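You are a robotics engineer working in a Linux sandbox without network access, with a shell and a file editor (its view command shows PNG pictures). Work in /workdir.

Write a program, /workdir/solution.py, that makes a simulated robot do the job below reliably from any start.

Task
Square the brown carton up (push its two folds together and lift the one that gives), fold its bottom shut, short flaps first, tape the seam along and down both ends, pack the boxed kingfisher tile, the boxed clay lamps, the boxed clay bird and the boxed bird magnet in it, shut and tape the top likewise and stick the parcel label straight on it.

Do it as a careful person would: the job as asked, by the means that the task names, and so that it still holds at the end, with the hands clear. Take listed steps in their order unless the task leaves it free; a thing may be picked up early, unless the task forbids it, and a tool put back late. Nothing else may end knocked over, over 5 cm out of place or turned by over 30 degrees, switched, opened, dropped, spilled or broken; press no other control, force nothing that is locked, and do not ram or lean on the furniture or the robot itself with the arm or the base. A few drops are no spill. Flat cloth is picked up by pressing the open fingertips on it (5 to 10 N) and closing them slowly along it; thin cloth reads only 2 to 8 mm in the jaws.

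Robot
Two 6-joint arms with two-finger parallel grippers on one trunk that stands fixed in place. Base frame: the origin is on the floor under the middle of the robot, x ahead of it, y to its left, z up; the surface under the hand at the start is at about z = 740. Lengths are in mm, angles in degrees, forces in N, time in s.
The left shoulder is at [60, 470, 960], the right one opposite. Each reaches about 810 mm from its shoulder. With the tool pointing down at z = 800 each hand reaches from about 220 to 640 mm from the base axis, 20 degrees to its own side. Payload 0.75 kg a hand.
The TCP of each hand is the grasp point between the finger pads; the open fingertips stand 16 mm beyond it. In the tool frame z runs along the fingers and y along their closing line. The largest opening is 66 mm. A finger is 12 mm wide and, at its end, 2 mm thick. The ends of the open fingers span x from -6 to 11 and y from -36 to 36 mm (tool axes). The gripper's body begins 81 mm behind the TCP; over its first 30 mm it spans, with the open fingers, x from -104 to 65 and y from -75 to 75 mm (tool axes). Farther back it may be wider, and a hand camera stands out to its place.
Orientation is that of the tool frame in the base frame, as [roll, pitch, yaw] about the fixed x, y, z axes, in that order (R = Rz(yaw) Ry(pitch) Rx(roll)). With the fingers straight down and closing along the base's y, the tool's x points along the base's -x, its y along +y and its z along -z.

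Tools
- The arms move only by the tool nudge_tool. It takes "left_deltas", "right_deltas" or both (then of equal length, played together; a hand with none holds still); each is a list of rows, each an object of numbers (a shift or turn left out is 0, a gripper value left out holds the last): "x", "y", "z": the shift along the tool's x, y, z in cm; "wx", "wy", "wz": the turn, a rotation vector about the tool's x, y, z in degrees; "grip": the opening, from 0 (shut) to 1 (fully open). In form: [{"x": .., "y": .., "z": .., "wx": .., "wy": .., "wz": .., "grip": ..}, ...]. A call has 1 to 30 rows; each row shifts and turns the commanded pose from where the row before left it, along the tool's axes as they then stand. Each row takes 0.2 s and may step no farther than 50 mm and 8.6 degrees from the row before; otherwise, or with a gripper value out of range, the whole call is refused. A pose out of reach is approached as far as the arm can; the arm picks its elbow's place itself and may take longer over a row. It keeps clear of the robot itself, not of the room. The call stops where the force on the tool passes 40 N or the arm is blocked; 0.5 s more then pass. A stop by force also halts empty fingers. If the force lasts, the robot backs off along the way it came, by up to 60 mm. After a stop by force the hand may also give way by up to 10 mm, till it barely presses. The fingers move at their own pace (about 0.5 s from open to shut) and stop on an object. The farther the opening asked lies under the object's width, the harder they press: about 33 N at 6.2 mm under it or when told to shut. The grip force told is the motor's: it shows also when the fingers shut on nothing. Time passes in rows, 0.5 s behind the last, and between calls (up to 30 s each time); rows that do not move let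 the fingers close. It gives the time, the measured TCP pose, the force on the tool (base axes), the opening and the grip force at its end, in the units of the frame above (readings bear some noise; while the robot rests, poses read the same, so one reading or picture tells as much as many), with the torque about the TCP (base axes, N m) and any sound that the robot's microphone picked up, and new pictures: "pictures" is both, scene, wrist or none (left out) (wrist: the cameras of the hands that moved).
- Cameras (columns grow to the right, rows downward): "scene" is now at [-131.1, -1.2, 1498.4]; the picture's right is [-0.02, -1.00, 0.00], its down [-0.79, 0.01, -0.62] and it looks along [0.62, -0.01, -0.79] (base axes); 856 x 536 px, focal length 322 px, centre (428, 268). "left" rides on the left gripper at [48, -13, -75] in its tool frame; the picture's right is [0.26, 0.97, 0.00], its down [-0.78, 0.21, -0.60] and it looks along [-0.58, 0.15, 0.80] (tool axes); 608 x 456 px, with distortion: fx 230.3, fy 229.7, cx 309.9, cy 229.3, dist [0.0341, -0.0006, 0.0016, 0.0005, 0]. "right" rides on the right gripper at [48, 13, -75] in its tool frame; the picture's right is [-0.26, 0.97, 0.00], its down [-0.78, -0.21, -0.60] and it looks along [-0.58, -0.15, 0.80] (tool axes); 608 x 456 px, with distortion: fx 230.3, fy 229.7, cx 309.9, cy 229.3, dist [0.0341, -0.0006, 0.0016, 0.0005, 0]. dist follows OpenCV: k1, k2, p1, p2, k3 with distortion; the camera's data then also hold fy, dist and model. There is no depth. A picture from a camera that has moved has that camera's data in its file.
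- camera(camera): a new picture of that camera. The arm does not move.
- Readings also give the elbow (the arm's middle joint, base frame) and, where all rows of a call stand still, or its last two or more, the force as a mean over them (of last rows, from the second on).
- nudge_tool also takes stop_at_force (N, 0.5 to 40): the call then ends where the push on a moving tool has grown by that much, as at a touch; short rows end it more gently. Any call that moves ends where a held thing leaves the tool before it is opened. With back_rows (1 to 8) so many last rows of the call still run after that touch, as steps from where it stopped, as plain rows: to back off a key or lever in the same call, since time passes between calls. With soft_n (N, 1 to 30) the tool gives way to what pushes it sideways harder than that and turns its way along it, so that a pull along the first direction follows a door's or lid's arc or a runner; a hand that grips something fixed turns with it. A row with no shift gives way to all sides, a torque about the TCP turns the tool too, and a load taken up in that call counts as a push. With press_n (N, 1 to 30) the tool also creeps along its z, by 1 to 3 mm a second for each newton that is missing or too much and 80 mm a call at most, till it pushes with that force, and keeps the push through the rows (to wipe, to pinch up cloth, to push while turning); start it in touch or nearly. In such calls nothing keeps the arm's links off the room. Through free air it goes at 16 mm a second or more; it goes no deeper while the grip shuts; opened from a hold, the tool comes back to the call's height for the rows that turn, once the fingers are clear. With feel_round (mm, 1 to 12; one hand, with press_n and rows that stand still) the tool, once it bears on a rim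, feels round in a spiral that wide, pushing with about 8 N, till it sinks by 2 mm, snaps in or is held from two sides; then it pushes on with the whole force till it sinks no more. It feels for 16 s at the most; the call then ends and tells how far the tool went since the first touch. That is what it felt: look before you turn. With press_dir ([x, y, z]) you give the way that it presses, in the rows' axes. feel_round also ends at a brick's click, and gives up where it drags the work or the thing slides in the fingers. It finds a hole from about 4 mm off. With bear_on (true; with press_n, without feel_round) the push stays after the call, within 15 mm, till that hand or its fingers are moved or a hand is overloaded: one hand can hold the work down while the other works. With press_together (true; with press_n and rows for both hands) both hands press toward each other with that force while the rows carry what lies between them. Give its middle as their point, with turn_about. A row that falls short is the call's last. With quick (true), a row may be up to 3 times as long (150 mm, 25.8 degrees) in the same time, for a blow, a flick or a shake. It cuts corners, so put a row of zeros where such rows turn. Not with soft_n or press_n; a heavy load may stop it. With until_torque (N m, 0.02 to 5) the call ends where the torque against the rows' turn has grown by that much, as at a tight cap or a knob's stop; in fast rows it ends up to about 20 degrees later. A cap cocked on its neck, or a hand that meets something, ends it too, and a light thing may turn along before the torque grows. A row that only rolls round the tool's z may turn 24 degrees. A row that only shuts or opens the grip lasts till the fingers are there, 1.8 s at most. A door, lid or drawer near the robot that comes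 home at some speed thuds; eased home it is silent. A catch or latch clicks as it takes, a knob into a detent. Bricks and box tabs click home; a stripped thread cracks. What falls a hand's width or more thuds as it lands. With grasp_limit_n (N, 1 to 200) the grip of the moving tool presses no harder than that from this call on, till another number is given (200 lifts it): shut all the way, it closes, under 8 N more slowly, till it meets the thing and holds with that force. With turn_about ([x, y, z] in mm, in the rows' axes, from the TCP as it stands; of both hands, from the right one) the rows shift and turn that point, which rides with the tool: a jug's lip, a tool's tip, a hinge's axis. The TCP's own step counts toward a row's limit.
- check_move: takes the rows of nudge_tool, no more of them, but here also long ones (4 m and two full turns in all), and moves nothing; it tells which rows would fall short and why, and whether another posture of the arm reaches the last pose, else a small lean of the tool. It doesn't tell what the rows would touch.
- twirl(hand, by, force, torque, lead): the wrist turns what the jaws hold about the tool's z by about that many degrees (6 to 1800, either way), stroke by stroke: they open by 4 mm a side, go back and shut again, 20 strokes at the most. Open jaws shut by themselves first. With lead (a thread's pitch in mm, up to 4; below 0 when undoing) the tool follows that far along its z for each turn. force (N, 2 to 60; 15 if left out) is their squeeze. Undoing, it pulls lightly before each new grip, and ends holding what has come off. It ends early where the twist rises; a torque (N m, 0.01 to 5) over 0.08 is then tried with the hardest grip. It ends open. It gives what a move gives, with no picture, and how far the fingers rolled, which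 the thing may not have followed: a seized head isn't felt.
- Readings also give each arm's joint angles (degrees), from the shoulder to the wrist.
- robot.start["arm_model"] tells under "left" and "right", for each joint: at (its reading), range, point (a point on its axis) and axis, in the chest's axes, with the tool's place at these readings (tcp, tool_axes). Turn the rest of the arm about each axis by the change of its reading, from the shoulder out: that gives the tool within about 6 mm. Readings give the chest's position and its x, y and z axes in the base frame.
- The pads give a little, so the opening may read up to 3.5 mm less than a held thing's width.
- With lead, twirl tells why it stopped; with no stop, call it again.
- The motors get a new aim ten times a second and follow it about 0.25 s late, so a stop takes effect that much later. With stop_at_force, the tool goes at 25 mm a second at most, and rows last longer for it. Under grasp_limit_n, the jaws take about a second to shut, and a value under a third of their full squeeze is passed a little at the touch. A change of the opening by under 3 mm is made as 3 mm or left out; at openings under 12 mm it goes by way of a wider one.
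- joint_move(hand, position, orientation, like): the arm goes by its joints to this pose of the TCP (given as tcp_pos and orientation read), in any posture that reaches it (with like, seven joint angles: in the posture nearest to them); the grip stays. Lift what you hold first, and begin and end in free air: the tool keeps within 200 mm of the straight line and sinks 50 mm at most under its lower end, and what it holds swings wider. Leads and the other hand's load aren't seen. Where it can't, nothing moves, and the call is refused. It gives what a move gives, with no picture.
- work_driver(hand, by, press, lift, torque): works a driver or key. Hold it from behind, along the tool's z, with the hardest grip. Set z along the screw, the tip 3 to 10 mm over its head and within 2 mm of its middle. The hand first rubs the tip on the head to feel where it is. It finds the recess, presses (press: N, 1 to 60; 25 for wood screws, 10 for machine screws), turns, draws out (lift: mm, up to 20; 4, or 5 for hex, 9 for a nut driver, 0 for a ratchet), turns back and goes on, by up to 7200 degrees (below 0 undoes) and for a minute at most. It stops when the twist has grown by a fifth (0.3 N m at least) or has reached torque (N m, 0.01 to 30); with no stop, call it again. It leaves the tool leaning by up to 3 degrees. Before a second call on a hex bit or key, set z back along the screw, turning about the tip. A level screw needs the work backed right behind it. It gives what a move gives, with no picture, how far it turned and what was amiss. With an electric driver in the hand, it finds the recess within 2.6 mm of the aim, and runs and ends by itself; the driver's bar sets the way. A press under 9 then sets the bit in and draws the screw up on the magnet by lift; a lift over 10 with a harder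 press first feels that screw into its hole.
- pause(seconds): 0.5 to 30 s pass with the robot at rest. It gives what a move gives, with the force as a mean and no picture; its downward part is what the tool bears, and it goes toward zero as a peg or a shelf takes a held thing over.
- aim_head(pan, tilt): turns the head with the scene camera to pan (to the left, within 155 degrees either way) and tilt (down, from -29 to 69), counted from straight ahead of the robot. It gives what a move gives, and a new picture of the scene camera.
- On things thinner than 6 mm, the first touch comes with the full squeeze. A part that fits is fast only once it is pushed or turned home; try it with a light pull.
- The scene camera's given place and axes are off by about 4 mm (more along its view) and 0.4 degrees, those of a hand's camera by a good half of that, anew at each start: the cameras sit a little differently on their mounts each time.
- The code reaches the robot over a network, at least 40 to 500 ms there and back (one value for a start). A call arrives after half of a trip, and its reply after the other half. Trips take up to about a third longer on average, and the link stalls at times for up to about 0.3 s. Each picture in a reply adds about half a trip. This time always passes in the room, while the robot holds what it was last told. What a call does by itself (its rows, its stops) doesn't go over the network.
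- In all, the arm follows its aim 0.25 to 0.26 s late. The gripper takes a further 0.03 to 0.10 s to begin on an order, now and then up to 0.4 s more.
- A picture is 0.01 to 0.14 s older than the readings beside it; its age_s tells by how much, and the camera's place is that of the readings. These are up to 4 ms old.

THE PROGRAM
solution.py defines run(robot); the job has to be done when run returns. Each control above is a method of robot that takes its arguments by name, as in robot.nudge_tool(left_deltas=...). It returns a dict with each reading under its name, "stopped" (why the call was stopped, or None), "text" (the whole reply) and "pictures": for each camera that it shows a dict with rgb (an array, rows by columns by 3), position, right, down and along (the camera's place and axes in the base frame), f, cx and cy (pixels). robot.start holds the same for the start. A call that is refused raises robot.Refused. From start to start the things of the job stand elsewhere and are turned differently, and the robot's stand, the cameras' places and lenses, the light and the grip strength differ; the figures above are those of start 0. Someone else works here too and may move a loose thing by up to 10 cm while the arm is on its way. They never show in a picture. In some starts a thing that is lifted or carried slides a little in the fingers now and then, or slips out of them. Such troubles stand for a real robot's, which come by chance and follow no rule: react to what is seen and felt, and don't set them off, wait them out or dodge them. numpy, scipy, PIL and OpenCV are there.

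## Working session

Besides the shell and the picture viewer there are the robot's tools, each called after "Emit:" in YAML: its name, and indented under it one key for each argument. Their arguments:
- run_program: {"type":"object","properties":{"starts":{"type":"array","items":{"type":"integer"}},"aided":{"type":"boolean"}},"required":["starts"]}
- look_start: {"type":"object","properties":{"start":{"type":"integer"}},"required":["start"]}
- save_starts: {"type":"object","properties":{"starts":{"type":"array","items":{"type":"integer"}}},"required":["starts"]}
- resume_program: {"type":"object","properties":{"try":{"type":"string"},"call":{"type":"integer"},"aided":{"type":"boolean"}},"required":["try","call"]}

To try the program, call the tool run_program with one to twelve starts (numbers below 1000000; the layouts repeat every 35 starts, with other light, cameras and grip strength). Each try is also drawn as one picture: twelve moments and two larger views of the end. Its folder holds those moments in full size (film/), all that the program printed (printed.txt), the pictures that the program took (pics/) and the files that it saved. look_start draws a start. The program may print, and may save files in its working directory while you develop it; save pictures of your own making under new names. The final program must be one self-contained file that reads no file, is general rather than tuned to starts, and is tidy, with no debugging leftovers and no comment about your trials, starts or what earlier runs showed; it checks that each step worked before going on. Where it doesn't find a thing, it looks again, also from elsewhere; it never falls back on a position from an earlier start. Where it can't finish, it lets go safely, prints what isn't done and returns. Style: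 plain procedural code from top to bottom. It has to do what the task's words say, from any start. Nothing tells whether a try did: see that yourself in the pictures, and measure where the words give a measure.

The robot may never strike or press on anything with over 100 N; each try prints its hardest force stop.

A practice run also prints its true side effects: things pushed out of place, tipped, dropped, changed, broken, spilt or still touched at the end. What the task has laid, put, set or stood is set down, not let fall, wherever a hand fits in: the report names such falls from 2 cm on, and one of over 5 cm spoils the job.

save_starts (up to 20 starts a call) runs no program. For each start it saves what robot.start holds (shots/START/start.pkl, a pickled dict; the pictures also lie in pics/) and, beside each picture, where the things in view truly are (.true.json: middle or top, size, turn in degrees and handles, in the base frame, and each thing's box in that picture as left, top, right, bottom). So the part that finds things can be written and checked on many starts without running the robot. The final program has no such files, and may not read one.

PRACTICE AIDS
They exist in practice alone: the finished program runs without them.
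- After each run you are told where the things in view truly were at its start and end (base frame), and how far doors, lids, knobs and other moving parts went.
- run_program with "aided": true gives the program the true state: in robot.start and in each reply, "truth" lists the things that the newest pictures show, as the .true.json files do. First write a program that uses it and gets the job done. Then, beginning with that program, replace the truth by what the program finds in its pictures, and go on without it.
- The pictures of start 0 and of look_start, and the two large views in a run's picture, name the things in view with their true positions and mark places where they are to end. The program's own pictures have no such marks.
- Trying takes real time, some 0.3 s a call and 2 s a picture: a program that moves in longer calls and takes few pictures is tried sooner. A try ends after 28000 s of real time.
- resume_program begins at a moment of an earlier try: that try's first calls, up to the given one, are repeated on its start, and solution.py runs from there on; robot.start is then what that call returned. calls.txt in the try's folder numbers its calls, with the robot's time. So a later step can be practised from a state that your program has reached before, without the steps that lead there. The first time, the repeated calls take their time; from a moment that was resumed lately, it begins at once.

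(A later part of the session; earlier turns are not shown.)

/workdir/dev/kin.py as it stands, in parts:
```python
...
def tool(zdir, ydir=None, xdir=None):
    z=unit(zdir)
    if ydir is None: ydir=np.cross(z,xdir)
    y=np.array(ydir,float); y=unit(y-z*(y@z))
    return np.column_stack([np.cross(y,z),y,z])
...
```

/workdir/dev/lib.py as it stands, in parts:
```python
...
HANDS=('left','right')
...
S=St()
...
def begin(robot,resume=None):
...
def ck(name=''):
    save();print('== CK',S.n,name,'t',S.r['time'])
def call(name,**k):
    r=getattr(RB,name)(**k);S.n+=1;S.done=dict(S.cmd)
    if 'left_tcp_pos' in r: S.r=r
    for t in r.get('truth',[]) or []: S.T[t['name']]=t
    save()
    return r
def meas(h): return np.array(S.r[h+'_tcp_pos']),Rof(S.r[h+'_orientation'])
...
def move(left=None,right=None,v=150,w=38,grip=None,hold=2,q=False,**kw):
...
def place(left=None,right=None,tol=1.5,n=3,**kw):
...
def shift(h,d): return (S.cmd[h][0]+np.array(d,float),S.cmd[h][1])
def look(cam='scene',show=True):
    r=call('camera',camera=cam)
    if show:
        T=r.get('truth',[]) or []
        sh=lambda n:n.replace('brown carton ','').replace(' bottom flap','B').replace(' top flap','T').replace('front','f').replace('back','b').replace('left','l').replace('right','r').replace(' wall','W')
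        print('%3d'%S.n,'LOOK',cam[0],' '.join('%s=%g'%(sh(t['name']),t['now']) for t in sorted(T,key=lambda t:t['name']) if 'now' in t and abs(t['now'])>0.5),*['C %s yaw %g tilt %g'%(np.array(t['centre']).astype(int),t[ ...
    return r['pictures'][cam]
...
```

Emit:
resume_program:
  try: "runs/015_start1"
  call: 17
  aided: true

```text
start 1: the program crashed; ended at 32 s after 9 calls; force stops 0; side effects: sh carton is still touched; sh carton right is still touched; sh carton left is still touched; picture: runs/017_start1/film.png
truly, at the start (base frame, mm): brown carton middle [426.0, 110.0, 742.0], turned -88.0 degrees; boxed kingfisher tile middle [507.0, 516.0, 765.0], turned 157.0 degrees; brown carton inside top [382.0, 109.0, 818.0], turned -88.0 degrees; boxed clay lamps middle [310.0, 370.0, 767.0], turned 96.0 degrees; boxed clay bird middle [347.0, 485.0, 770.0], turned -3.0 degrees; boxed bird magnet middle [396.0, 339.0, 763.0], turned 55.0 degrees; parcel label middle [429.0, -378.0, 827.0], turned -92.0 degrees; brown carton back bottom flap middle [343.0, -43.0, 751.0], turned to 0.0 degrees (shut 90.0, open 0.0); brown carton back wall middle [432.0, -40.0, 751.0], turned to 178.0 degrees (shut 90.0, open 0.0); brown carton front bottom flap middle [338.0, 107.0, 742.0], turned to 0.0 degrees (shut 90.0, open 0.0); brown carton left bottom flap middle [340.0, 137.0, 748.0], turned to 0.0 degrees (shut 90.0, open 0.0); brown carton left wall middle [425.0, 140.0, 748.0], turned to 2.0 degrees (shut 90.0, open 0.0); brown carton back top flap middle [521.0, -36.0, 751.0], turned to 0.0 degrees (shut 90.0, open 0.0); brown carton front top flap middle [515.0, 114.0, 742.0], turned to 0.0 degrees (shut 90.0, open 0.0); brown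 carton left top flap middle [510.0, 144.0, 748.0], turned to 0.0 degrees (shut 90.0, open 0.0); order ware board middle [430.0, 384.0, 746.0], turned -88.0 degrees
truly, at the end (base frame, mm): brown carton middle [437.0, 114.0, 748.0], turned -91.0 degrees; boxed kingfisher tile middle [507.0, 516.0, 765.0], turned 157.0 degrees; brown carton inside top [393.0, 119.0, 825.0], turned -91.0 degrees; boxed clay lamps middle [310.0, 370.0, 767.0], turned 96.0 degrees; boxed clay bird middle [347.0, 485.0, 770.0], turned -3.0 degrees; boxed bird magnet middle [396.0, 339.0, 763.0], turned 55.0 degrees; parcel label middle [429.0, -378.0, 827.0], turned -92.0 degrees; brown carton back wall middle [435.0, -35.0, 766.0], turned to 178.0 degrees (shut 90.0, open 0.0); brown carton left bottom flap middle [353.0, 146.0, 754.0], turned to 0.0 degrees (shut 90.0, open 0.0); brown carton back bottom flap middle [346.0, -34.0, 767.0], turned to 0.0 degrees (shut 90.0, open 0.0); brown carton left wall middle [438.0, 145.0, 753.0], turned to 2.0 degrees (shut 90.0, open 0.0); brown carton front bottom flap middle [348.0, 116.0, 749.0], turned to 0.0 degrees (shut 90.0, open 0.0); blue tape gun middle [428.0, -246.0, 781.0], turned -3.0 degrees; brown carton back top flap middle [524.0, -36.0, 765.0], turned to 0.0 degrees (shut 90.0, open 0.0); order ware board middle [430.0, 384.0, 746.0], turned -88.0 degrees; brown carton left top flap middle [523.0, 143.0, 753.0], turned to 0.0 degrees (shut 90.0, open 0.0)
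truly, parts that move: brown carton back bottom flap turns from 90 (shut) to 0 (open) degrees: 0 at the start, 0 to 0 on the way, 0 at the end; brown carton back wall turns from 90 (shut) to 0 (open) degrees: 178 at the start, 178 to 178 on the way, 178 at the end; brown carton front bottom flap turns from 90 (shut) to 0 (open) degrees: 0 at the start, 0 to 0 on the way, 0 at the end; brown carton left bottom flap turns from 90 (shut) to 0 (open) degrees: 0 at the start, 0 to 0 on the way, 0 at the end; brown carton left wall turns from 90 (shut) to 0 (open) degrees: 2 at the start, 2 to 2 on the way, 2 at the end; brown carton back top flap turns from 90 (shut) to 0 (open) degrees: 0 at the start, 0 to 0 on the way, 0 at the end; brown carton front top flap turns from 90 (shut) to 0 (open) degrees: 0 at the start, 0 to 0 on the way, 0 at the end; brown carton left top flap turns from 90 (shut) to 0 (open) degrees: 0 at the start, 0 to 0 on the way, 0 at the end
.1 755.1] err [10.  14.7  3.8] F [-2.4 18.1 15.9] g 0.0 
 18 r at [ 401.9 -110.4  785.3] err [  6.5 -18.  -19.9] F [  4.3 -10.2  -2.5] g 66.0 
 19 LOOK s bW=178 lW=2 C [437 116 748] yaw -90 tilt 3
 20 l at [391.7 232.9 755.1] err [13.1 17.5  2.8] F [-2.2 23.1 14.3] g 0.0 
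 20 r at [ 402.1 -111.3  785.2] err [  9.2 -23.9 -20. ] F [  2.4 -15.5  -1.6] g 66.0 
 21 LOOK s bW=178 lW=2 C [437 115 748] yaw -91 tilt 3
 22 l at [392.1 232.  755.3] err [16.5 20.6  2. ] F [ 1.8 27.5 16.2] g 0.0 
 22 r at [ 401.7 -112.2  785.4] err [ 11.3 -29.8 -19.8] F [  0.1 -21.7  -1.5] g 66.0 
 23 LOOK s bW=178 lW=2 C [437 114 748] yaw -91 tilt 3
 24 l at [392.1 231.9 755.3] err [19.5 24.5  1. ] F [ 3.1 27.6 15.7] g 0.0 
 24 r at [ 401.  -112.   785.8] err [ 13.1 -34.6 -19.4] F [ -1.2 -27.4   0.1] g 66.0 
 25 LOOK s bW=178 lW=2 C [437 114 748] yaw -91 tilt 3
time: 31.7
left_tcp_pos: [392.1, 232.0, 755.3]
left_orientation: [-179.5, -24.1, -84.2]
left_contact_force: [4.0, 28.7, 14.0]
left_mean force: [3.88, 28.18, 14.06]
left_moment: [0.18, 0.09, 0.01]
left_grip_width: 0.0
left_finger_force: 24.6
left_joint angles: [25.9, 29.5, 0.0, 118.5, 49.4, 26.9, 78.0]
left_elbow: [239.0, 383.3, 1191.7]
right_tcp_pos: [401.6, -111.9, 787.0]
right_orientation: [163.5, -1.4, -179.5]
right_contact_force: [-2.4, -32.1, 0.3]
right_mean force: [-2.79, -31.5, 0.03]
right_moment: [-0.49, -0.03, 0.11]
right_grip_width: 66.0
right_finger_force: 0.2
right_joint angles: [41.0, 36.3, 0.0, 92.5, 19.8, 43.1, 27.1]
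right_elbow: [230.1, -322.0, 1166.0]
left joints allow a turn about the tool's z of: [250.0, -90.0]
right joints allow a turn about the tool's z of: [140.0, -200.0]
chest position: [-0.1, -0.3, 959.9]
chest axes: [[1.0, 0.0, 0.0002], [0.0, 1.0, 0.0002], [-0.0002, -0.0002, 1.0]]
head pan, tilt: [2.8, 50.9]
Traceback (most recent call last):
  File "solution.py", line 11, in run
    r=move(right=shift('right',-e*5-f*2.5),left=shift('left',e*4-f*3+Z*1),v=25,hold=3)
  File "/workdir/dev/lib.py", line 92, in move
    if not r['stopped'] and any(np.linalg.norm(meas(h)[0]-S.cmd[h][0])>45 for h in W): print(r['text']);raise RuntimeError('short')
                                                                                                        ^^^^^^^^^^^^^^^^^^^^^^^^^^^
RuntimeError: short
```

```bash
cd /workdir && sed -i "s/S.cmd\[h\]\[0\])>45 for h in W): print(r\['text'\]);raise/S.cmd[h][0])>75 for h in W): raise/" dev/lib.py && cat > solution.py <<'E'
import sys; sys.path.insert(0,'/workdir/dev')
from lib import *
def run(robot):
    begin(robot,('017_start1',23))
    e=Rz(-90)@X;f=np.cross(Z,e)
    def RR(t): return tool(-e*np.sin(np.radians(t))-Z*np.cos(np.radians(t)),xdir=-f)
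    tipL=np.array([0,0,16.]);tipR=np.array([0,-33,16.])
    look('right');look('left')
    p=S.cmd['right'][0]+S.cmd['right'][1]@tipR
    for t in (10,3,-4,-9):
        R=RR(t);r=move(right=(p-R@tipR+Z*(18-t)*.8,R),v=25,w=10);look()
        if r['stopped']: return
    look('right')
    p=S.cmd['left'][0]+S.cmd['left'][1]@tipL
    for t in (18,12,5):
        R=tool(e*np.sin(np.radians(t))-Z*np.cos(np.radians(t)),xdir=e);r=move(left=(p-R@tipL,R),v=25,w=10);look()
        if r['stopped']: return
    look('left')
E
```

```text
(no output)
```

Emit:
resume_program:
  try: "runs/017_start1"
  call: 23
  aided: true

```text
start 1: the program ran to its end; ended at 44 s after 18 calls; force stops 0; side effects: sh carton is still touched; picture: runs/018_start1/film.png
truly, at the start (base frame, mm): brown carton middle [426.0, 110.0, 742.0], turned -88.0 degrees; boxed kingfisher tile middle [507.0, 516.0, 765.0], turned 157.0 degrees; brown carton inside top [382.0, 109.0, 818.0], turned -88.0 degrees; boxed clay lamps middle [310.0, 370.0, 767.0], turned 96.0 degrees; boxed clay bird middle [347.0, 485.0, 770.0], turned -3.0 degrees; boxed bird magnet middle [396.0, 339.0, 763.0], turned 55.0 degrees; parcel label middle [429.0, -378.0, 827.0], turned -92.0 degrees; brown carton back bottom flap middle [343.0, -43.0, 751.0], turned to 0.0 degrees (shut 90.0, open 0.0); brown carton back wall middle [432.0, -40.0, 751.0], turned to 178.0 degrees (shut 90.0, open 0.0); brown carton front bottom flap middle [338.0, 107.0, 742.0], turned to 0.0 degrees (shut 90.0, open 0.0); brown carton left bottom flap middle [340.0, 137.0, 748.0], turned to 0.0 degrees (shut 90.0, open 0.0); brown carton left wall middle [425.0, 140.0, 748.0], turned to 2.0 degrees (shut 90.0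, open 0.0); brown carton back top flap middle [521.0, -36.0, 751.0], turned to 0.0 degrees (shut 90.0, open 0.0); brown carton front top flap middle [515.0, 114.0, 742.0], turned to 0.0 degrees (shut 90.0, open 0.0); brown carton left top flap middle [510.0, 144.0, 748.0], turned to 0.0 degrees (shut 90.0, open 0.0); order ware board middle [430.0, 384.0, 746.0], turned -88.0 degrees
truly, at the end (base frame, mm): brown carton middle [433.0, 98.0, 742.0], turned -84.0 degrees; boxed kingfisher tile middle [507.0, 516.0, 765.0], turned 157.0 degrees; brown carton inside top [389.0, 93.0, 819.0], turned -84.0 degrees; boxed clay lamps middle [310.0, 370.0, 767.0], turned 96.0 degrees; boxed clay bird middle [347.0, 485.0, 770.0], turned -3.0 degrees; boxed bird magnet middle [396.0, 339.0, 763.0], turned 55.0 degrees; parcel label middle [429.0, -378.0, 827.0], turned -92.0 degrees; brown carton back bottom flap middle [362.0, -61.0, 751.0], turned to 0.2 degrees (shut 90.0, open 0.0); brown carton back wall middle [450.0, -51.0, 751.0], turned to 178.0 degrees (shut 90.0, open 0.0); brown carton left bottom flap middle [346.0, 118.0, 748.0], turned to 0.1 degrees (shut 90.0, open 0.0); brown carton left wall middle [430.0, 128.0, 748.0], turned to 2.0 degrees (shut 90.0, open 0.0); brown carton front bottom flap middle [345.0, 88.0, 742.0], turned to -0.0 degrees (shut 90.0, open 0.0); brown carton left top flap middle [514.0, 137.0, 748.0], turned to 0.0 degrees (shut 90.0, open 0.0); brown carton back top flap middle [539.0, -41.0, 751.0], turned to 0.0 degrees (shut 90.0, open 0.0); brown carton front top flap middle [522.0, 108.0, 742.0], turned to 0.4 degrees (shut 90.0, open 0.0); order ware board middle [430.0, 384.0, 746.0], turned -88.0 degrees
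truly, parts that move: brown carton back bottom flap turns from 90 (shut) to 0 (open) degrees: 0 at the start, 0 to 0.2 on the way, 0.2 at the end; brown carton back wall turns from 90 (shut) to 0 (open) degrees: 178 at the start, 178 to 178 on the way, 178 at the end; brown carton front bottom flap turns from 90 (shut) to 0 (open) degrees: 0 at the start, -0.1 to 0 on the way, -0 at the end; brown carton left bottom flap turns from 90 (shut) to 0 (open) degrees: 0 at the start, 0 to 0.1 on the way, 0.1 at the end; brown carton left wall turns from 90 (shut) to 0 (open) degrees: 2 at the start, 2 to 2 on the way, 2 at the end; brown carton back top flap turns from 90 (shut) to 0 (open) degrees: 0 at the start, 0 to 0 on the way, 0 at the end; brown carton front top flap turns from 90 (shut) to 0 (open) degrees: 0 at the start, 0 to 0.4 on the way, 0.4 at the end; brown carton left top flap turns from 90 (shut) to 0 (open) degrees: 0 at the start, 0 to 0 on the way, 0 at the end
 24 LOOK r bW=178 lW=2 C [437 114 748] yaw -91 tilt 3
 25 LOOK l bW=178 lW=2 C [437 114 748] yaw -91 tilt 3
 26 r at [ 408.9 -107.8  805.7] err [ 17.6 -29.7  -0.8] F [ -4.4 -25.7   2.6] g 66.0 
 27 LOOK s bW=178 lW=2 C [439 115 755] yaw -90 tilt 7
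 28 r at [ 411.7 -105.   810.2] err [ 20.4 -29.3   1.8] F [ -4.3 -28.    6. ] g 66.0 
 29 LOOK s bW=178 lW=2 C [439 116 757] yaw -89 tilt 8
 30 r at [ 414.6 -103.   814.6] err [ 23.3 -29.2   4.7] F [ -3.5 -26.5   4.9] g 66.0 
 31 LOOK s bW=178 lW=2 C [440 116 757] yaw -89 tilt 8
 32 r at [394.  -74.7 817.2] err [ 2.7 -2.   6.3] F [-4.1 -5.8  1. ] g 66.0 
 33 LOOK s bW=178 lW=2 C [434  99 742] yaw -84 tilt 0
 34 LOOK r bW=178 lW=2 C [434  99 742] yaw -84 tilt 0
 35 l at [376.8 211.7 755.8] err [1.1 2.1 1.8] F [-4.4  2.4  2.5] g 0.0 
 36 LOOK s bW=178 lW=2 C [434  99 742] yaw -84 tilt 0
 37 l at [376.1 209.7 757.4] err [0.4 1.7 3. ] F [-4.4  3.6  1. ] g 0.0 
 38 LOOK s bW=178 lW=2 C [434  98 742] yaw -84 tilt 0
 39 l at [376.  208.2 757.6] err [0.3 2.1 2.9] F [-3.4  3.   0.8] g 0.0 
 40 LOOK s bW=178 lW=2 C [433  98 742] yaw -84 tilt 0
 41 LOOK l bW=178 lW=2 C [433  98 742] yaw -84 tilt 0
```

```bash
cd /workdir && cat > solution.py <<'E'
import sys; sys.path.insert(0,'/workdir/dev')
from lib import *
def run(robot):
    begin(robot,('015_start1',12))
    e=Rz(-88)@X;f=np.cross(Z,e)
    R=S.cmd['right'][1]
    place(right=([396,-124,775],R),v=25,tol=1,n=4)
    for i in range(3):
        move(right=shift('right',-e*4+Z*(774.3-meas('right')[0][2])),v=25,hold=2)
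    look('right');ck('edge')
    x0={h:meas(h)[0]@f for h in HANDS}
    for i in range(7):
        d={h:f*(x0[h]-meas(h)[0]@f)*.5 for h in HANDS}
        r=move(right=shift('right',-e*5+d['right']-f*2+Z*(5 if 0<i<5 else 0)),left=shift('left',e*4+d['left']-f*2),v=25,hold=3)
        look()
        if S.T['brown carton left wall']['now']>4 or r['stopped']: break
    look('right');look('left')
E
```

```text
(no output)
```

Emit:
resume_program:
  try: "runs/015_start1"
  call: 12
  aided: true

```text
start 1: the program ran to its end; ended at 39 s after 23 calls; force stops 0; side effects: sh carton left is still touched; picture: runs/019_start1/film.png
truly, at the start (base frame, mm): brown carton middle [426.0, 110.0, 742.0], turned -88.0 degrees; boxed kingfisher tile middle [507.0, 516.0, 765.0], turned 157.0 degrees; brown carton inside top [382.0, 109.0, 818.0], turned -88.0 degrees; boxed clay lamps middle [310.0, 370.0, 767.0], turned 96.0 degrees; boxed clay bird middle [347.0, 485.0, 770.0], turned -3.0 degrees; boxed bird magnet middle [396.0, 339.0, 763.0], turned 55.0 degrees; parcel label middle [429.0, -378.0, 827.0], turned -92.0 degrees; brown carton back bottom flap middle [343.0, -43.0, 751.0], turned to 0.0 degrees (shut 90.0, open 0.0); brown carton back wall middle [432.0, -40.0, 751.0], turned to 178.0 degrees (shut 90.0, open 0.0); brown carton front bottom flap middle [338.0, 107.0, 742.0], turned to 0.0 degrees (shut 90.0, open 0.0); brown carton left bottom flap middle [340.0, 137.0, 748.0], turned to 0.0 degrees (shut 90.0, open 0.0); brown carton left wall middle [425.0, 140.0, 748.0], turned to 2.0 degrees (shut 90.0, open 0.0); brown carton back top flap middle [521.0, -36.0, 751.0], turned to 0.0 degrees (shut 90.0, open 0.0);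 brown carton front top flap middle [515.0, 114.0, 742.0], turned to 0.0 degrees (shut 90.0, open 0.0); brown carton left top flap middle [510.0, 144.0, 748.0], turned to 0.0 degrees (shut 90.0, open 0.0); order ware board middle [430.0, 384.0, 746.0], turned -88.0 degrees
truly, at the end (base frame, mm): brown carton middle [440.0, 87.0, 742.0], turned -85.0 degrees; boxed kingfisher tile middle [507.0, 516.0, 765.0], turned 157.0 degrees; brown carton inside top [396.0, 84.0, 819.0], turned -85.0 degrees; boxed clay lamps middle [310.0, 370.0, 767.0], turned 96.0 degrees; boxed clay bird middle [347.0, 485.0, 770.0], turned -3.0 degrees; boxed bird magnet middle [396.0, 339.0, 763.0], turned 55.0 degrees; parcel label middle [429.0, -378.0, 827.0], turned -92.0 degrees; brown carton back bottom flap middle [364.0, -69.0, 751.0], turned to 0.0 degrees (shut 90.0, open 0.0); brown carton back wall middle [452.0, -62.0, 751.0], turned to 178.0 degrees (shut 90.0, open 0.0); brown carton left bottom flap middle [353.0, 111.0, 749.0], turned to 0.0 degrees (shut 90.0, open 0.0); brown carton left wall middle [438.0, 117.0, 749.0], turned to 2.0 degrees (shut 90.0, open 0.0); brown carton front bottom flap middle [352.0, 80.0, 742.0], turned to -0.0 degrees (shut 90.0, open 0.0); brown carton back top flap middle [541.0, -55.0, 751.0], turned to 0.0 degrees (shut 90.0, open 0.0); brown carton left top flap middle [523.0, 124.0, 749.0], turned to 0.0 degrees (shut 90.0, open 0.0); blue tape gun middle [428.0, -246.0, 781.0], turned -3.0 degrees; brown carton front top flap middle [529.0, 94.0, 742.0], turned to 0.0 degrees (shut 90.0, open 0.0)
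truly, parts that move: brown carton back bottom flap turns from 90 (shut) to 0 (open) degrees: 0 at the start, 0 to 0 on the way, 0 at the end; brown carton back wall turns from 90 (shut) to 0 (open) degrees: 178 at the start, 178 to 178 on the way, 178 at the end; brown carton front bottom flap turns from 90 (shut) to 0 (open) degrees: 0 at the start, 0 to 0 on the way, -0 at the end; brown carton left bottom flap turns from 90 (shut) to 0 (open) degrees: 0 at the start, 0 to 0 on the way, 0 at the end; brown carton left wall turns from 90 (shut) to 0 (open) degrees: 2 at the start, 2 to 2 on the way, 2 at the end; brown carton back top flap turns from 90 (shut) to 0 (open) degrees: 0 at the start, 0 to 0 on the way, 0 at the end; brown carton front top flap turns from 90 (shut) to 0 (open) degrees: 0 at the start, 0 to 0 on the way, 0 at the end; brown carton left top flap turns from 90 (shut) to 0 (open) degrees: 0 at the start, 0 to 0 on the way, 0 at the end
 15 r placed [ 396.5 -124.7  775. ] off [ 0.5 -0.7  0. ] err [ -2.   -3.  -11.7] F [ 3.4  3.2 -3.1] 
 16 r at [ 395.2 -123.3  775.3] err [ -3.2  -5.6 -10.7] F [-0.7 -0.5 -2.1] g 66.0 
 17 r at [ 395.9 -119.1  778.2] err [-2.3 -5.4 -6.8] F [-1.3 -0.7 -2. ] g 66.0 
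 18 r at [ 398.2 -113.2  782. ] err [ 0.1 -3.5  0.9] F [-1.4 -2.3  0.3] g 66.0 
 19 LOOK r bW=178 lW=2 C [426 111 742] yaw -87 tilt 0
== CK 19 edge t 25.2
 20 l at [385.2 224.1 755.5] err [2.5 0.8 4.2] F [0.3 0.1 2.2] g 0.0 
 20 r at [ 396.8 -107.8  784.1] err [ 0.9 -3.   3. ] F [-3.2 -3.2  1. ] g 66.0 
 21 LOOK s bW=178 lW=2 C [423 108 742] yaw -85 tilt 0
 22 l at [383.  220.4 755.3] err [1.3 1.1 4. ] F [-1.6  1.3  3.3] g 0.0 
 22 r at [ 394.6 -103.9  785.6] err [ 0.3 -4.1 -0.5] F [-1.5 -1.3 -0.6] g 66.0 
 23 LOOK s bW=178 lW=2 C [420 105 742] yaw -83 tilt 0
 24 l at [381.3 216.9 755.2] err [-0.5  1.6  3.9] F [-3.4  2.2  3.4] g 0.0 
 24 r at [394.3 -98.3 789.6] err [ 0.5 -3.5 -1.5] F [-3.  -1.9 -0.8] g 66.0 
 25 LOOK s bW=178 lW=2 C [418 103 742] yaw -82 tilt 0
 26 l at [382.1 213.1 755.3] err [-0.7  1.8  4. ] F [-4.   2.3  1.6] g 0.0 
 26 r at [393.4 -93.8 793.2] err [ 0.1 -3.9 -2.9] F [-0.9 -1.8 -1.1] g 66.0 
 27 LOOK s bW=178 lW=2 C [415  99 742] yaw -80 tilt 0
 28 l at [383.  209.9 755.4] err [-0.5  2.5  4.1] F [-3.3  3.7  2.2] g 0.0 
 28 r at [392.7 -89.2 797.1] err [-0.5 -4.3 -4. ] F [-1.3 -1.4 -1.9] g 66.0 
 29 LOOK s bW=178 lW=2 C [418  96 742] yaw -80 tilt 0
 30 l at [383.7 206.2 755.2] err [-0.1  2.8  3.9] F [-3.6  3.5  1.9] g 0.0 
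 30 r at [395.1 -83.4 802.3] err [ 1.7 -3.5  1.2] F [-3.5 -3.5 -0.6] g 66.0 
 31 LOOK s bW=178 lW=2 C [427  93 742] yaw -83 tilt 0
 32 l at [384.  201.4 755.2] err [0.2 2.  3.9] F [-3.7  1.9  2.2] g 0.0 
 32 r at [394.5 -76.9 806.3] err [ 2.3 -2.   5.2] F [-3.  -3.6  0.1] g 66.0 
 33 LOOK s bW=178 lW=2 C [440  88 742] yaw -85 tilt 0
 34 LOOK r bW=178 lW=2 C [440  88 742] yaw -85 tilt 0
 35 LOOK l bW=178 lW=2 C [440  87 742] yaw -85 tilt 0
```

```bash
cd /workdir && cat > solution.py <<'E'
import sys; sys.path.insert(0,'/workdir/dev')
from lib import *
def run(robot):
    begin(robot,('015_start1',12))
    e=Rz(-88)@X;f=np.cross(Z,e)
    R=S.cmd['right'][1]
    move(right=([394,-126,800],R),v=50)
    move(right=([393,-122,771],R),v=25)
    for i in range(3):
        move(right=shift('right',-e*3+Z*(773.5-meas('right')[0][2])*.7),v=25,hold=2)
    look('right');ck('edge')
    x0={h:meas(h)[0]@f for h in HANDS}
    for i in range(7):
        d={h:f*(x0[h]-meas(h)[0]@f)*.3 for h in HANDS}
        r=move(right=shift('right',-e*5+d['right']-f*2+Z*(6 if 1<i<6 else 0)),left=shift('left',e*3+d['left']-f*2),v=25,hold=3)
        look()
        if S.T['brown carton left wall']['now']>4 or r['stopped']: break
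    look('right');look('left')
E
```

```text
(no output)
```

Emit:
resume_program:
  try: "runs/015_start1"
  call: 12
  aided: true

```text
start 1: the program ran to its end; ended at 39 s after 22 calls; force stops 0; side effects: sh carton is still touched; sh carton right is still touched; sh carton back is still touched; sh carton left is still touched; picture: runs/020_start1/film.png
truly, at the start (base frame, mm): brown carton middle [426.0, 110.0, 742.0], turned -88.0 degrees; boxed kingfisher tile middle [507.0, 516.0, 765.0], turned 157.0 degrees; brown carton inside top [382.0, 109.0, 818.0], turned -88.0 degrees; boxed clay lamps middle [310.0, 370.0, 767.0], turned 96.0 degrees; boxed clay bird middle [347.0, 485.0, 770.0], turned -3.0 degrees; boxed bird magnet middle [396.0, 339.0, 763.0], turned 55.0 degrees; parcel label middle [429.0, -378.0, 827.0], turned -92.0 degrees; brown carton back bottom flap middle [343.0, -43.0, 751.0], turned to 0.0 degrees (shut 90.0, open 0.0); brown carton back wall middle [432.0, -40.0, 751.0], turned to 178.0 degrees (shut 90.0, open 0.0); brown carton front bottom flap middle [338.0, 107.0, 742.0], turned to 0.0 degrees (shut 90.0, open 0.0); brown carton left bottom flap middle [340.0, 137.0, 748.0], turned to 0.0 degrees (shut 90.0, open 0.0); brown carton left wall middle [425.0, 140.0, 748.0], turned to 2.0 degrees (shut 90.0, open 0.0); brown carton back top flap middle [521.0, -36.0, 751.0], turned to 0.0 degrees (shut 90.0, open 0.0); brown carton front top flap middle [515.0, 114.0, 742.0], turned to 0.0 degrees (shut 90.0, open 0.0); brown carton left top flap middle [510.0, 144.0, 748.0], turned to 0.0 degrees (shut 90.0, open 0.0); order ware board middle [430.0, 384.0, 746.0], turned -88.0 degrees
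truly, at the end (base frame, mm): brown carton middle [436.0, 111.0, 742.0], turned -90.0 degrees; boxed kingfisher tile middle [507.0, 516.0, 765.0], turned 157.0 degrees; brown carton inside top [391.0, 111.0, 819.0], turned -90.0 degrees; boxed clay lamps middle [310.0, 370.0, 767.0], turned 96.0 degrees; boxed clay bird middle [347.0, 485.0, 770.0], turned -3.0 degrees; boxed bird magnet middle [396.0, 339.0, 763.0], turned 55.0 degrees; parcel label middle [429.0, -378.0, 827.0], turned -92.0 degrees; brown carton right bottom flap middle [352.0, -69.0, 747.0], turned to -0.0 degrees (shut 90.0, open 0.0); brown carton back wall middle [436.0, -38.0, 758.0], turned to 175.3 degrees (shut 90.0, open 0.0); brown carton back bottom flap middle [347.0, -39.0, 758.0], turned to 0.0 degrees (shut 90.0, open 0.0); brown carton left bottom flap middle [351.0, 141.0, 753.0], turned to 0.0 degrees (shut 90.0, open 0.0); brown carton left wall middle [436.0, 142.0, 753.0], turned to 4.7 degrees (shut 90.0, open 0.0); brown carton front bottom flap middle [347.0, 111.0, 742.0], turned to -0.0 degrees (shut 90.0, open 0.0); blue tape gun middle [428.0, -246.0, 781.0], turned -3.0 degrees; brown carton back top flap middle [525.0, -38.0, 758.0], turned to 0.0 degrees (shut 90.0, open 0.0); brown carton left top flap middle [520.0, 142.0, 753.0], turned to 0.0 degrees (shut 90.0, open 0.0)
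truly, parts that move: brown carton back bottom flap turns from 90 (shut) to 0 (open) degrees: 0 at the start, 0 to 0 on the way, 0 at the end; brown carton back wall turns from 90 (shut) to 0 (open) degrees: 178 at the start, 175.3 to 178 on the way, 175.3 at the end; brown carton front bottom flap turns from 90 (shut) to 0 (open) degrees: 0 at the start, 0 to 0 on the way, -0 at the end; brown carton left bottom flap turns from 90 (shut) to 0 (open) degrees: 0 at the start, 0 to 0 on the way, 0 at the end; brown carton left wall turns from 90 (shut) to 0 (open) degrees: 2 at the start, 2 to 4.7 on the way, 4.7 at the end; brown carton back top flap turns from 90 (shut) to 0 (open) degrees: 0 at the start, 0 to 0 on the way, 0 at the end; brown carton front top flap turns from 90 (shut) to 0 (open) degrees: 0 at the start, 0 to 0 on the way, 0 at the end; brown carton left top flap turns from 90 (shut) to 0 (open) degrees: 0 at the start, 0 to 0 on the way, 0 at the end
 13 r at [ 391.2 -128.5  789.4] err [ -2.8  -2.5 -10.6] F [ 2.7  2.9 -2.4] g 66.0 
 14 r at [ 393.9 -123.7  776.8] err [ 0.9 -1.7  5.8] F [-2.5 -2.7  2. ] g 66.0 
 15 r at [ 393.  -121.3  774.8] err [ 0.1 -2.3  6.1] F [-3.  -2.7  1.8] g 66.0 
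 16 r at [ 394.3 -119.5  773.3] err [ 1.5 -3.5  5.5] F [-4.1 -5.1  2.1] g 66.0 
 17 r at [ 395.8 -118.6  773. ] err [ 3.1 -5.6  5.1] F [-3.2 -8.8  3.2] g 66.0 
 18 LOOK r bW=178 lW=2 C [428 112 742] yaw -88 tilt 0
== CK 18 edge t 24.7
 19 l at [387.2 228.1 755.1] err [4.5 3.8 3.8] F [-3.   8.3  9. ] g 0.0 
 19 r at [ 396.6 -118.2  772.6] err [  6.1 -10.1   4.7] F [ -5.2 -13.3   4.3] g 66.0 
 20 LOOK s bW=178 lW=2 C [428 112 742] yaw -87 tilt 0
 21 l at [387.5 228.1 755. ] err [6.8 6.8 3.7] F [-2.3 12.5 14.4] g 0.0 
 21 r at [ 397.  -117.9  772.4] err [  8.9 -14.7   4.5] F [ -5.1 -17.9   6.9] g 66.0 
 22 LOOK s bW=178 lW=2 C [428 113 742] yaw -87 tilt 0
 23 l at [389.6 228.2 755.1] err [10.9 10.   3.8] F [ 0.3 14.5 12.5] g 0.0 
 23 r at [ 394.7 -117.8  772.3] err [  9.1 -19.6  -1.6] F [ -4.1 -19.    2.5] g 66.0 
 24 LOOK s bW=178 lW=2 C [429 112 742] yaw -88 tilt 0
 25 l at [389.6 228.2 755.1] err [13.6 13.1  3.8] F [ 2.8 16.9 14.1] g 0.0 
 25 r at [ 393.3 -116.9  773.1] err [  9.6 -23.6  -6.8] F [ -2.1 -20.6   0.8] g 66.0 
 26 LOOK s bW=177.8 lW=2.1 C [435 111 742] yaw -90 tilt 0
 27 l at [389.5 228.2 755.1] err [16.2 16.2  3.8] F [ 3.3 20.5 13.9] g 0.0 
 27 r at [ 393.  -116.8  774.7] err [ 10.7 -28.4 -11.2] F [ -2.3 -24.9   0. ] g 66.0 
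 28 LOOK s bW=177.4 lW=2.6 C [435 111 743] yaw -90 tilt 0
 29 l at [389.4 228.2 755.1] err [18.7 19.3  3.8] F [ 4.6 23.5 16.2] g 0.0 
 29 r at [ 393.6 -116.4  776.5] err [ 12.7 -33.  -15.4] F [ -2.5 -28.4   0.8] g 66.0 
 30 LOOK s bW=176 lW=3.9 C [435 111 742] yaw -90 tilt 0
 31 l at [389.4 228.2 755.1] err [21.3 22.4  3.8] F [ 4.1 27.4 16.5] g 0.0 
 31 r at [ 395.  -116.2  778.1] err [ 15.6 -37.8 -13.8] F [ -4.1 -33.7   1. ] g 66.0 
 32 LOOK s bW=175.3 lW=4.6 C [436 111 742] yaw -90 tilt 0
 33 LOOK r bW=175.3 lW=4.6 C [436 111 742] yaw -90 tilt 0
 34 LOOK l bW=175.3 lW=4.7 C [436 111 742] yaw -90 tilt 0
```

```bash
cd /workdir
cat > solution.py <<'E'
import sys; sys.path.insert(0,'/workdir/dev')
from lib import *
def run(robot):
    begin(robot,('020_start1',34))
    e=Rz(-90)@X;f=np.cross(Z,e)
    def RR(t): return tool(-e*np.sin(np.radians(t))-Z*np.cos(np.radians(t)),xdir=-f)
    tipL=np.array([0,0,16.]);tipR=np.array([0,-33,16.])
    move(right=shift('right',Z*12+e*10+f*3),left=shift('left',-e*7+f*7),v=25);look()
    move(right=shift('right',Z*14+e*10+f*5),left=shift('left',-e*8+f*7),v=25);look()
    ck('open')
    for th in (25,40,55,70,85,95,105):
        R=RR(18+th*.3)
        p=np.array([394,6-150*np.cos(np.radians(th))+8,743.5+150*np.sin(np.radians(th))+(12 if th<60 else 0)])
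        move(right=(p-R@tipR,R),v=50,pictures='wrist' if th in(55,95) else 'none')
        look()
        if th==55:
            lam=45;RL=tool(e*np.sin(np.radians(lam))-Z*np.cos(np.radians(lam)),xdir=e)
    move(right=shift('right',e*40+Z*10));look()
    call('pause',seconds=5);look()
E
```

```text
(no output)
```

Emit:
resume_program:
  try: "runs/020_start1"
  call: 34
  aided: true

```text
start 1: the program ran to its end; ended at 65 s after 22 calls; force stops 0; side effects: sh carton left is still touched; sh carton left bottom is still touched; sh carton back bottom is still touched; sh carton right bottom is still touched; picture: runs/021_start1/film.png
truly, at the start (base frame, mm): brown carton middle [426.0, 110.0, 742.0], turned -88.0 degrees; boxed kingfisher tile middle [507.0, 516.0, 765.0], turned 157.0 degrees; brown carton inside top [382.0, 109.0, 818.0], turned -88.0 degrees; boxed clay lamps middle [310.0, 370.0, 767.0], turned 96.0 degrees; boxed clay bird middle [347.0, 485.0, 770.0], turned -3.0 degrees; boxed bird magnet middle [396.0, 339.0, 763.0], turned 55.0 degrees; parcel label middle [429.0, -378.0, 827.0], turned -92.0 degrees; brown carton back bottom flap middle [343.0, -43.0, 751.0], turned to 0.0 degrees (shut 90.0, open 0.0); brown carton back wall middle [432.0, -40.0, 751.0], turned to 178.0 degrees (shut 90.0, open 0.0); brown carton front bottom flap middle [338.0, 107.0, 742.0], turned to 0.0 degrees (shut 90.0, open 0.0); brown carton left bottom flap middle [340.0, 137.0, 748.0], turned to 0.0 degrees (shut 90.0, open 0.0); brown carton left wall middle [425.0, 140.0, 748.0], turned to 2.0 degrees (shut 90.0, open 0.0); brown carton back top flap middle [521.0, -36.0, 751.0], turned to 0.0 degrees (shut 90.0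, open 0.0); brown carton front top flap middle [515.0, 114.0, 742.0], turned to 0.0 degrees (shut 90.0, open 0.0); brown carton left top flap middle [510.0, 144.0, 748.0], turned to 0.0 degrees (shut 90.0, open 0.0); order ware board middle [430.0, 384.0, 746.0], turned -88.0 degrees
truly, at the end (base frame, mm): brown carton middle [448.0, 66.0, 747.0], turned -87.0 degrees; boxed kingfisher tile middle [507.0, 516.0, 765.0], turned 157.0 degrees; boxed clay lamps middle [310.0, 370.0, 767.0], turned 96.0 degrees; boxed clay bird middle [347.0, 485.0, 770.0], turned -3.0 degrees; boxed bird magnet middle [396.0, 339.0, 763.0], turned 55.0 degrees; parcel label middle [429.0, -378.0, 827.0], turned -92.0 degrees; brown carton left bottom flap middle [358.0, 190.0, 826.0], turned to 0.0 degrees (shut 90.0, open 0.0); brown carton left wall middle [443.0, 195.0, 825.0], turned to 109.2 degrees (shut 90.0, open 0.0); brown carton back bottom flap middle [360.0, 105.0, 897.0], turned to -2.2 degrees (shut 90.0, open 0.0); brown carton back wall middle [449.0, 110.0, 894.0], turned to 70.8 degrees (shut 90.0, open 0.0); brown carton right bottom flap middle [369.0, -23.0, 818.0], turned to 0.1 degrees (shut 90.0, open 0.0); brown carton right wall middle [454.0, -18.0, 817.0], turned to 109.2 degrees (shut 90.0, open 0.0); brown carton left top flap middle [528.0, 199.0, 823.0], turned to -0.0 degrees (shut 90.0, open 0.0); order ware board middle [430.0, 384.0, 746.0], turned -88.0 degrees; brown carton front bottom flap middle [359.0, 62.0, 749.0], turned to -0.0 degrees (shut 90.0, open 0.0); brown carton back top flap middle [537.0, 114.0, 893.0], turned to 0.0 degrees (shut 90.0, open 0.0)
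truly, parts that move: brown carton back bottom flap turns from 90 (shut) to 0 (open) degrees: 0 at the start, -5 to 0 on the way, -2.2 at the end; brown carton back wall turns from 90 (shut) to 0 (open) degrees: 178 at the start, 45 to 178 on the way, 70.8 at the end; brown carton front bottom flap turns from 90 (shut) to 0 (open) degrees: 0 at the start, 0 to 0 on the way, -0 at the end; brown carton left bottom flap turns from 90 (shut) to 0 (open) degrees: 0 at the start, 0 to 0 on the way, 0 at the end; brown carton left wall turns from 90 (shut) to 0 (open) degrees: 2 at the start, 2 to 135 on the way, 109.2 at the end; brown carton back top flap turns from 90 (shut) to 0 (open) degrees: 0 at the start, 0 to 0 on the way, 0 at the end; brown carton front top flap turns from 90 (shut) to 0 (open) degrees: 0 at the start, 0 to 0 on the way, 0 at the end; brown carton left top flap turns from 90 (shut) to 0 (open) degrees: 0 at the start, 0 to 0 on the way, -0 at the end
 35 l at [388.2 227.9 755.3] err [13.1 15.1  4. ] F [-0.3 20.1  8.4] g 0.0 
 35 r at [ 392.8 -116.4  780.6] err [ 10.4 -28.  -23.3] F [  4.3 -15.7  -2.8] g 66.0 
 36 LOOK s bW=174.4 lW=5.6 C [434 111 742] yaw -90 tilt 0
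 37 l at [386.4 228.9 755.2] err [4.3 8.1 3.9] F [-2.8 13.1  7.1] g 0.0 
 37 r at [ 392.  -113.2  801. ] err [  4.6 -14.8 -16.9] F [ 4.8 -6.7 -2.2] g 66.0 
 38 LOOK s bW=167.1 lW=12.9 C [433 112 742] yaw -90 tilt 0
== CK 38 open t 42.4
 39 r at [ 395.9 -107.4  834.2] err [  1.9  -8.4 -13.3] F [ 5.1 -1.8 -2. ] g 66.0 
 40 LOOK s bW=155.7 lW=24.3 C [433 112 743] yaw -89 tilt 1
 41 r at [397.  -90.9 866.4] err [  3.  -10.6 -15.9] F [-0.4 -5.5 -0.8] g 66.0 
 42 LOOK s bW=140.5 lW=39.5 C [434 111 743] yaw -89 tilt 0
 43 r at [398.1 -60.6 899.9] err [  4.1  -6.7 -10.4] F [-0.5 -3.8 -1.3] g 66.0 
 44 LOOK s bW=122.1 lW=57.9 rW=57.9 C [434 109 743] yaw -88 tilt 1
 45 r at [397.7 -26.9 922. ] err [ 3.7 -5.2  4.3] F [-3.2 -5.3  1.3] g 66.0 
 46 LOOK s bW=106 lW=74 rW=74 C [434 107 744] yaw -88 tilt 1
 47 r at [402.4   4.3 929.7] err [ 8.4 -9.6  2.4] F [ -3.3 -11.4   1.5] g 66.0 
 48 LOOK s bW=88.6 lW=91.4 rW=91.4 C [437  96 744] yaw -87 tilt 1
 49 r at [402.9  26.7 929.2] err [  8.9 -11.5   1.3] F [ -3.5 -12.7   2.2] g 66.0 
 50 LOOK s bB=-1.5 bW=65.3 lW=114.7 rW=114.7 C [443  49 756] yaw -83 tilt 6
 51 r at [404.2  52.3 925.7] err [10.2 -9.8  1.8] F [ -3.1 -11.4   0.8] g 66.0 
 52 LOOK s bB=-5 bW=45 lW=135 rB=1.8 rW=135 C [450  46 782] yaw -83 tilt 7
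 53 r at [396.8  21.3 918. ] err [  2.8  -0.8 -15.9] F [ 4.4  3.2 -1.2] g 66.0 
 54 LOOK s bB=-2.3 bW=69.7 lW=110.3 rW=110.3 C [449  65 748] yaw -87 tilt 3
 56 LOOK s bB=-2.2 bW=70.8 lW=109.2 rW=109.2 C [448  66 747] yaw -87 tilt 3
```

```bash
cd /workdir && python3 dev/sheet.py 021 'scene' 4 1.1 250 120 650 380
```

```text
/workdir/runs/021_start1 11
```

View /workdir/tmp/a.png

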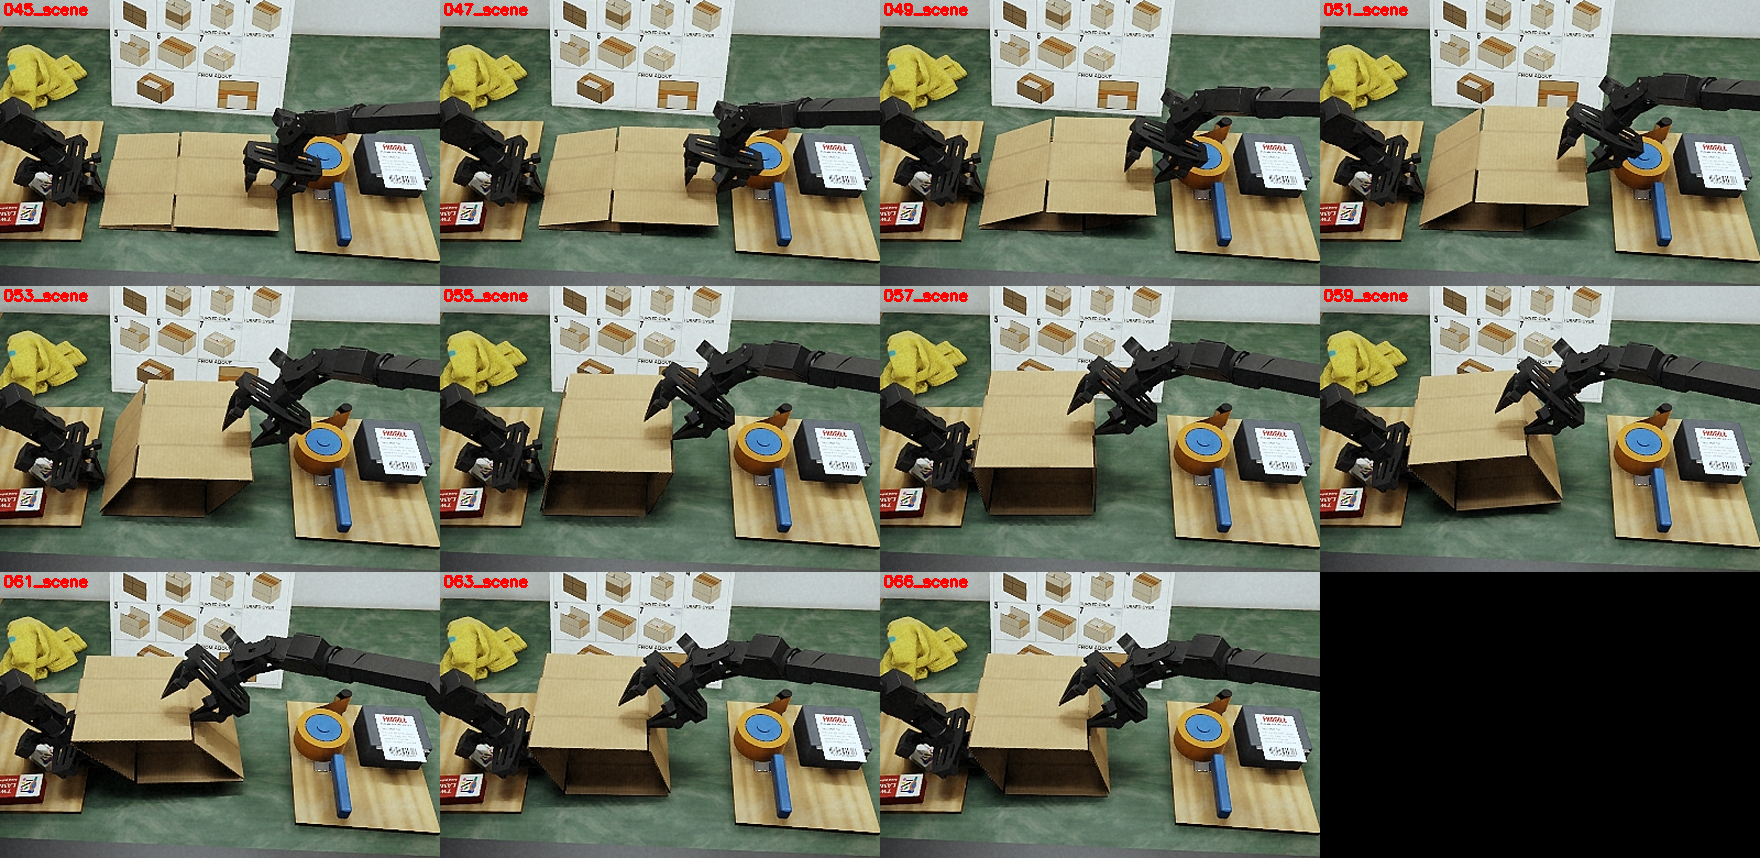

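```bash
cd /workdir && cat > solution.py <<'E'
import sys; sys.path.insert(0,'/workdir/dev')
from lib import *
def run(robot):
    begin(robot,('021_start1',50))
    e=Rz(-90)@X;f=np.cross(Z,e)
    move(right=shift('right',e*30+Z*5),v=60);look()
    move(right=shift('right',e*50+Z*30),v=60);look()
    move(left=[shift('left',-e*25+Z*25),shift('left',-e*70+Z*120)],v=80);look()
    for i in range(2):
        call('pause',seconds=10);look()
    ck('free')
    for k,t in S.T.items():
        if 'carton' in k: print(k,t.get('centre'),t.get('pivot'),t.get('now'))
E
```

```text
(no output)
```

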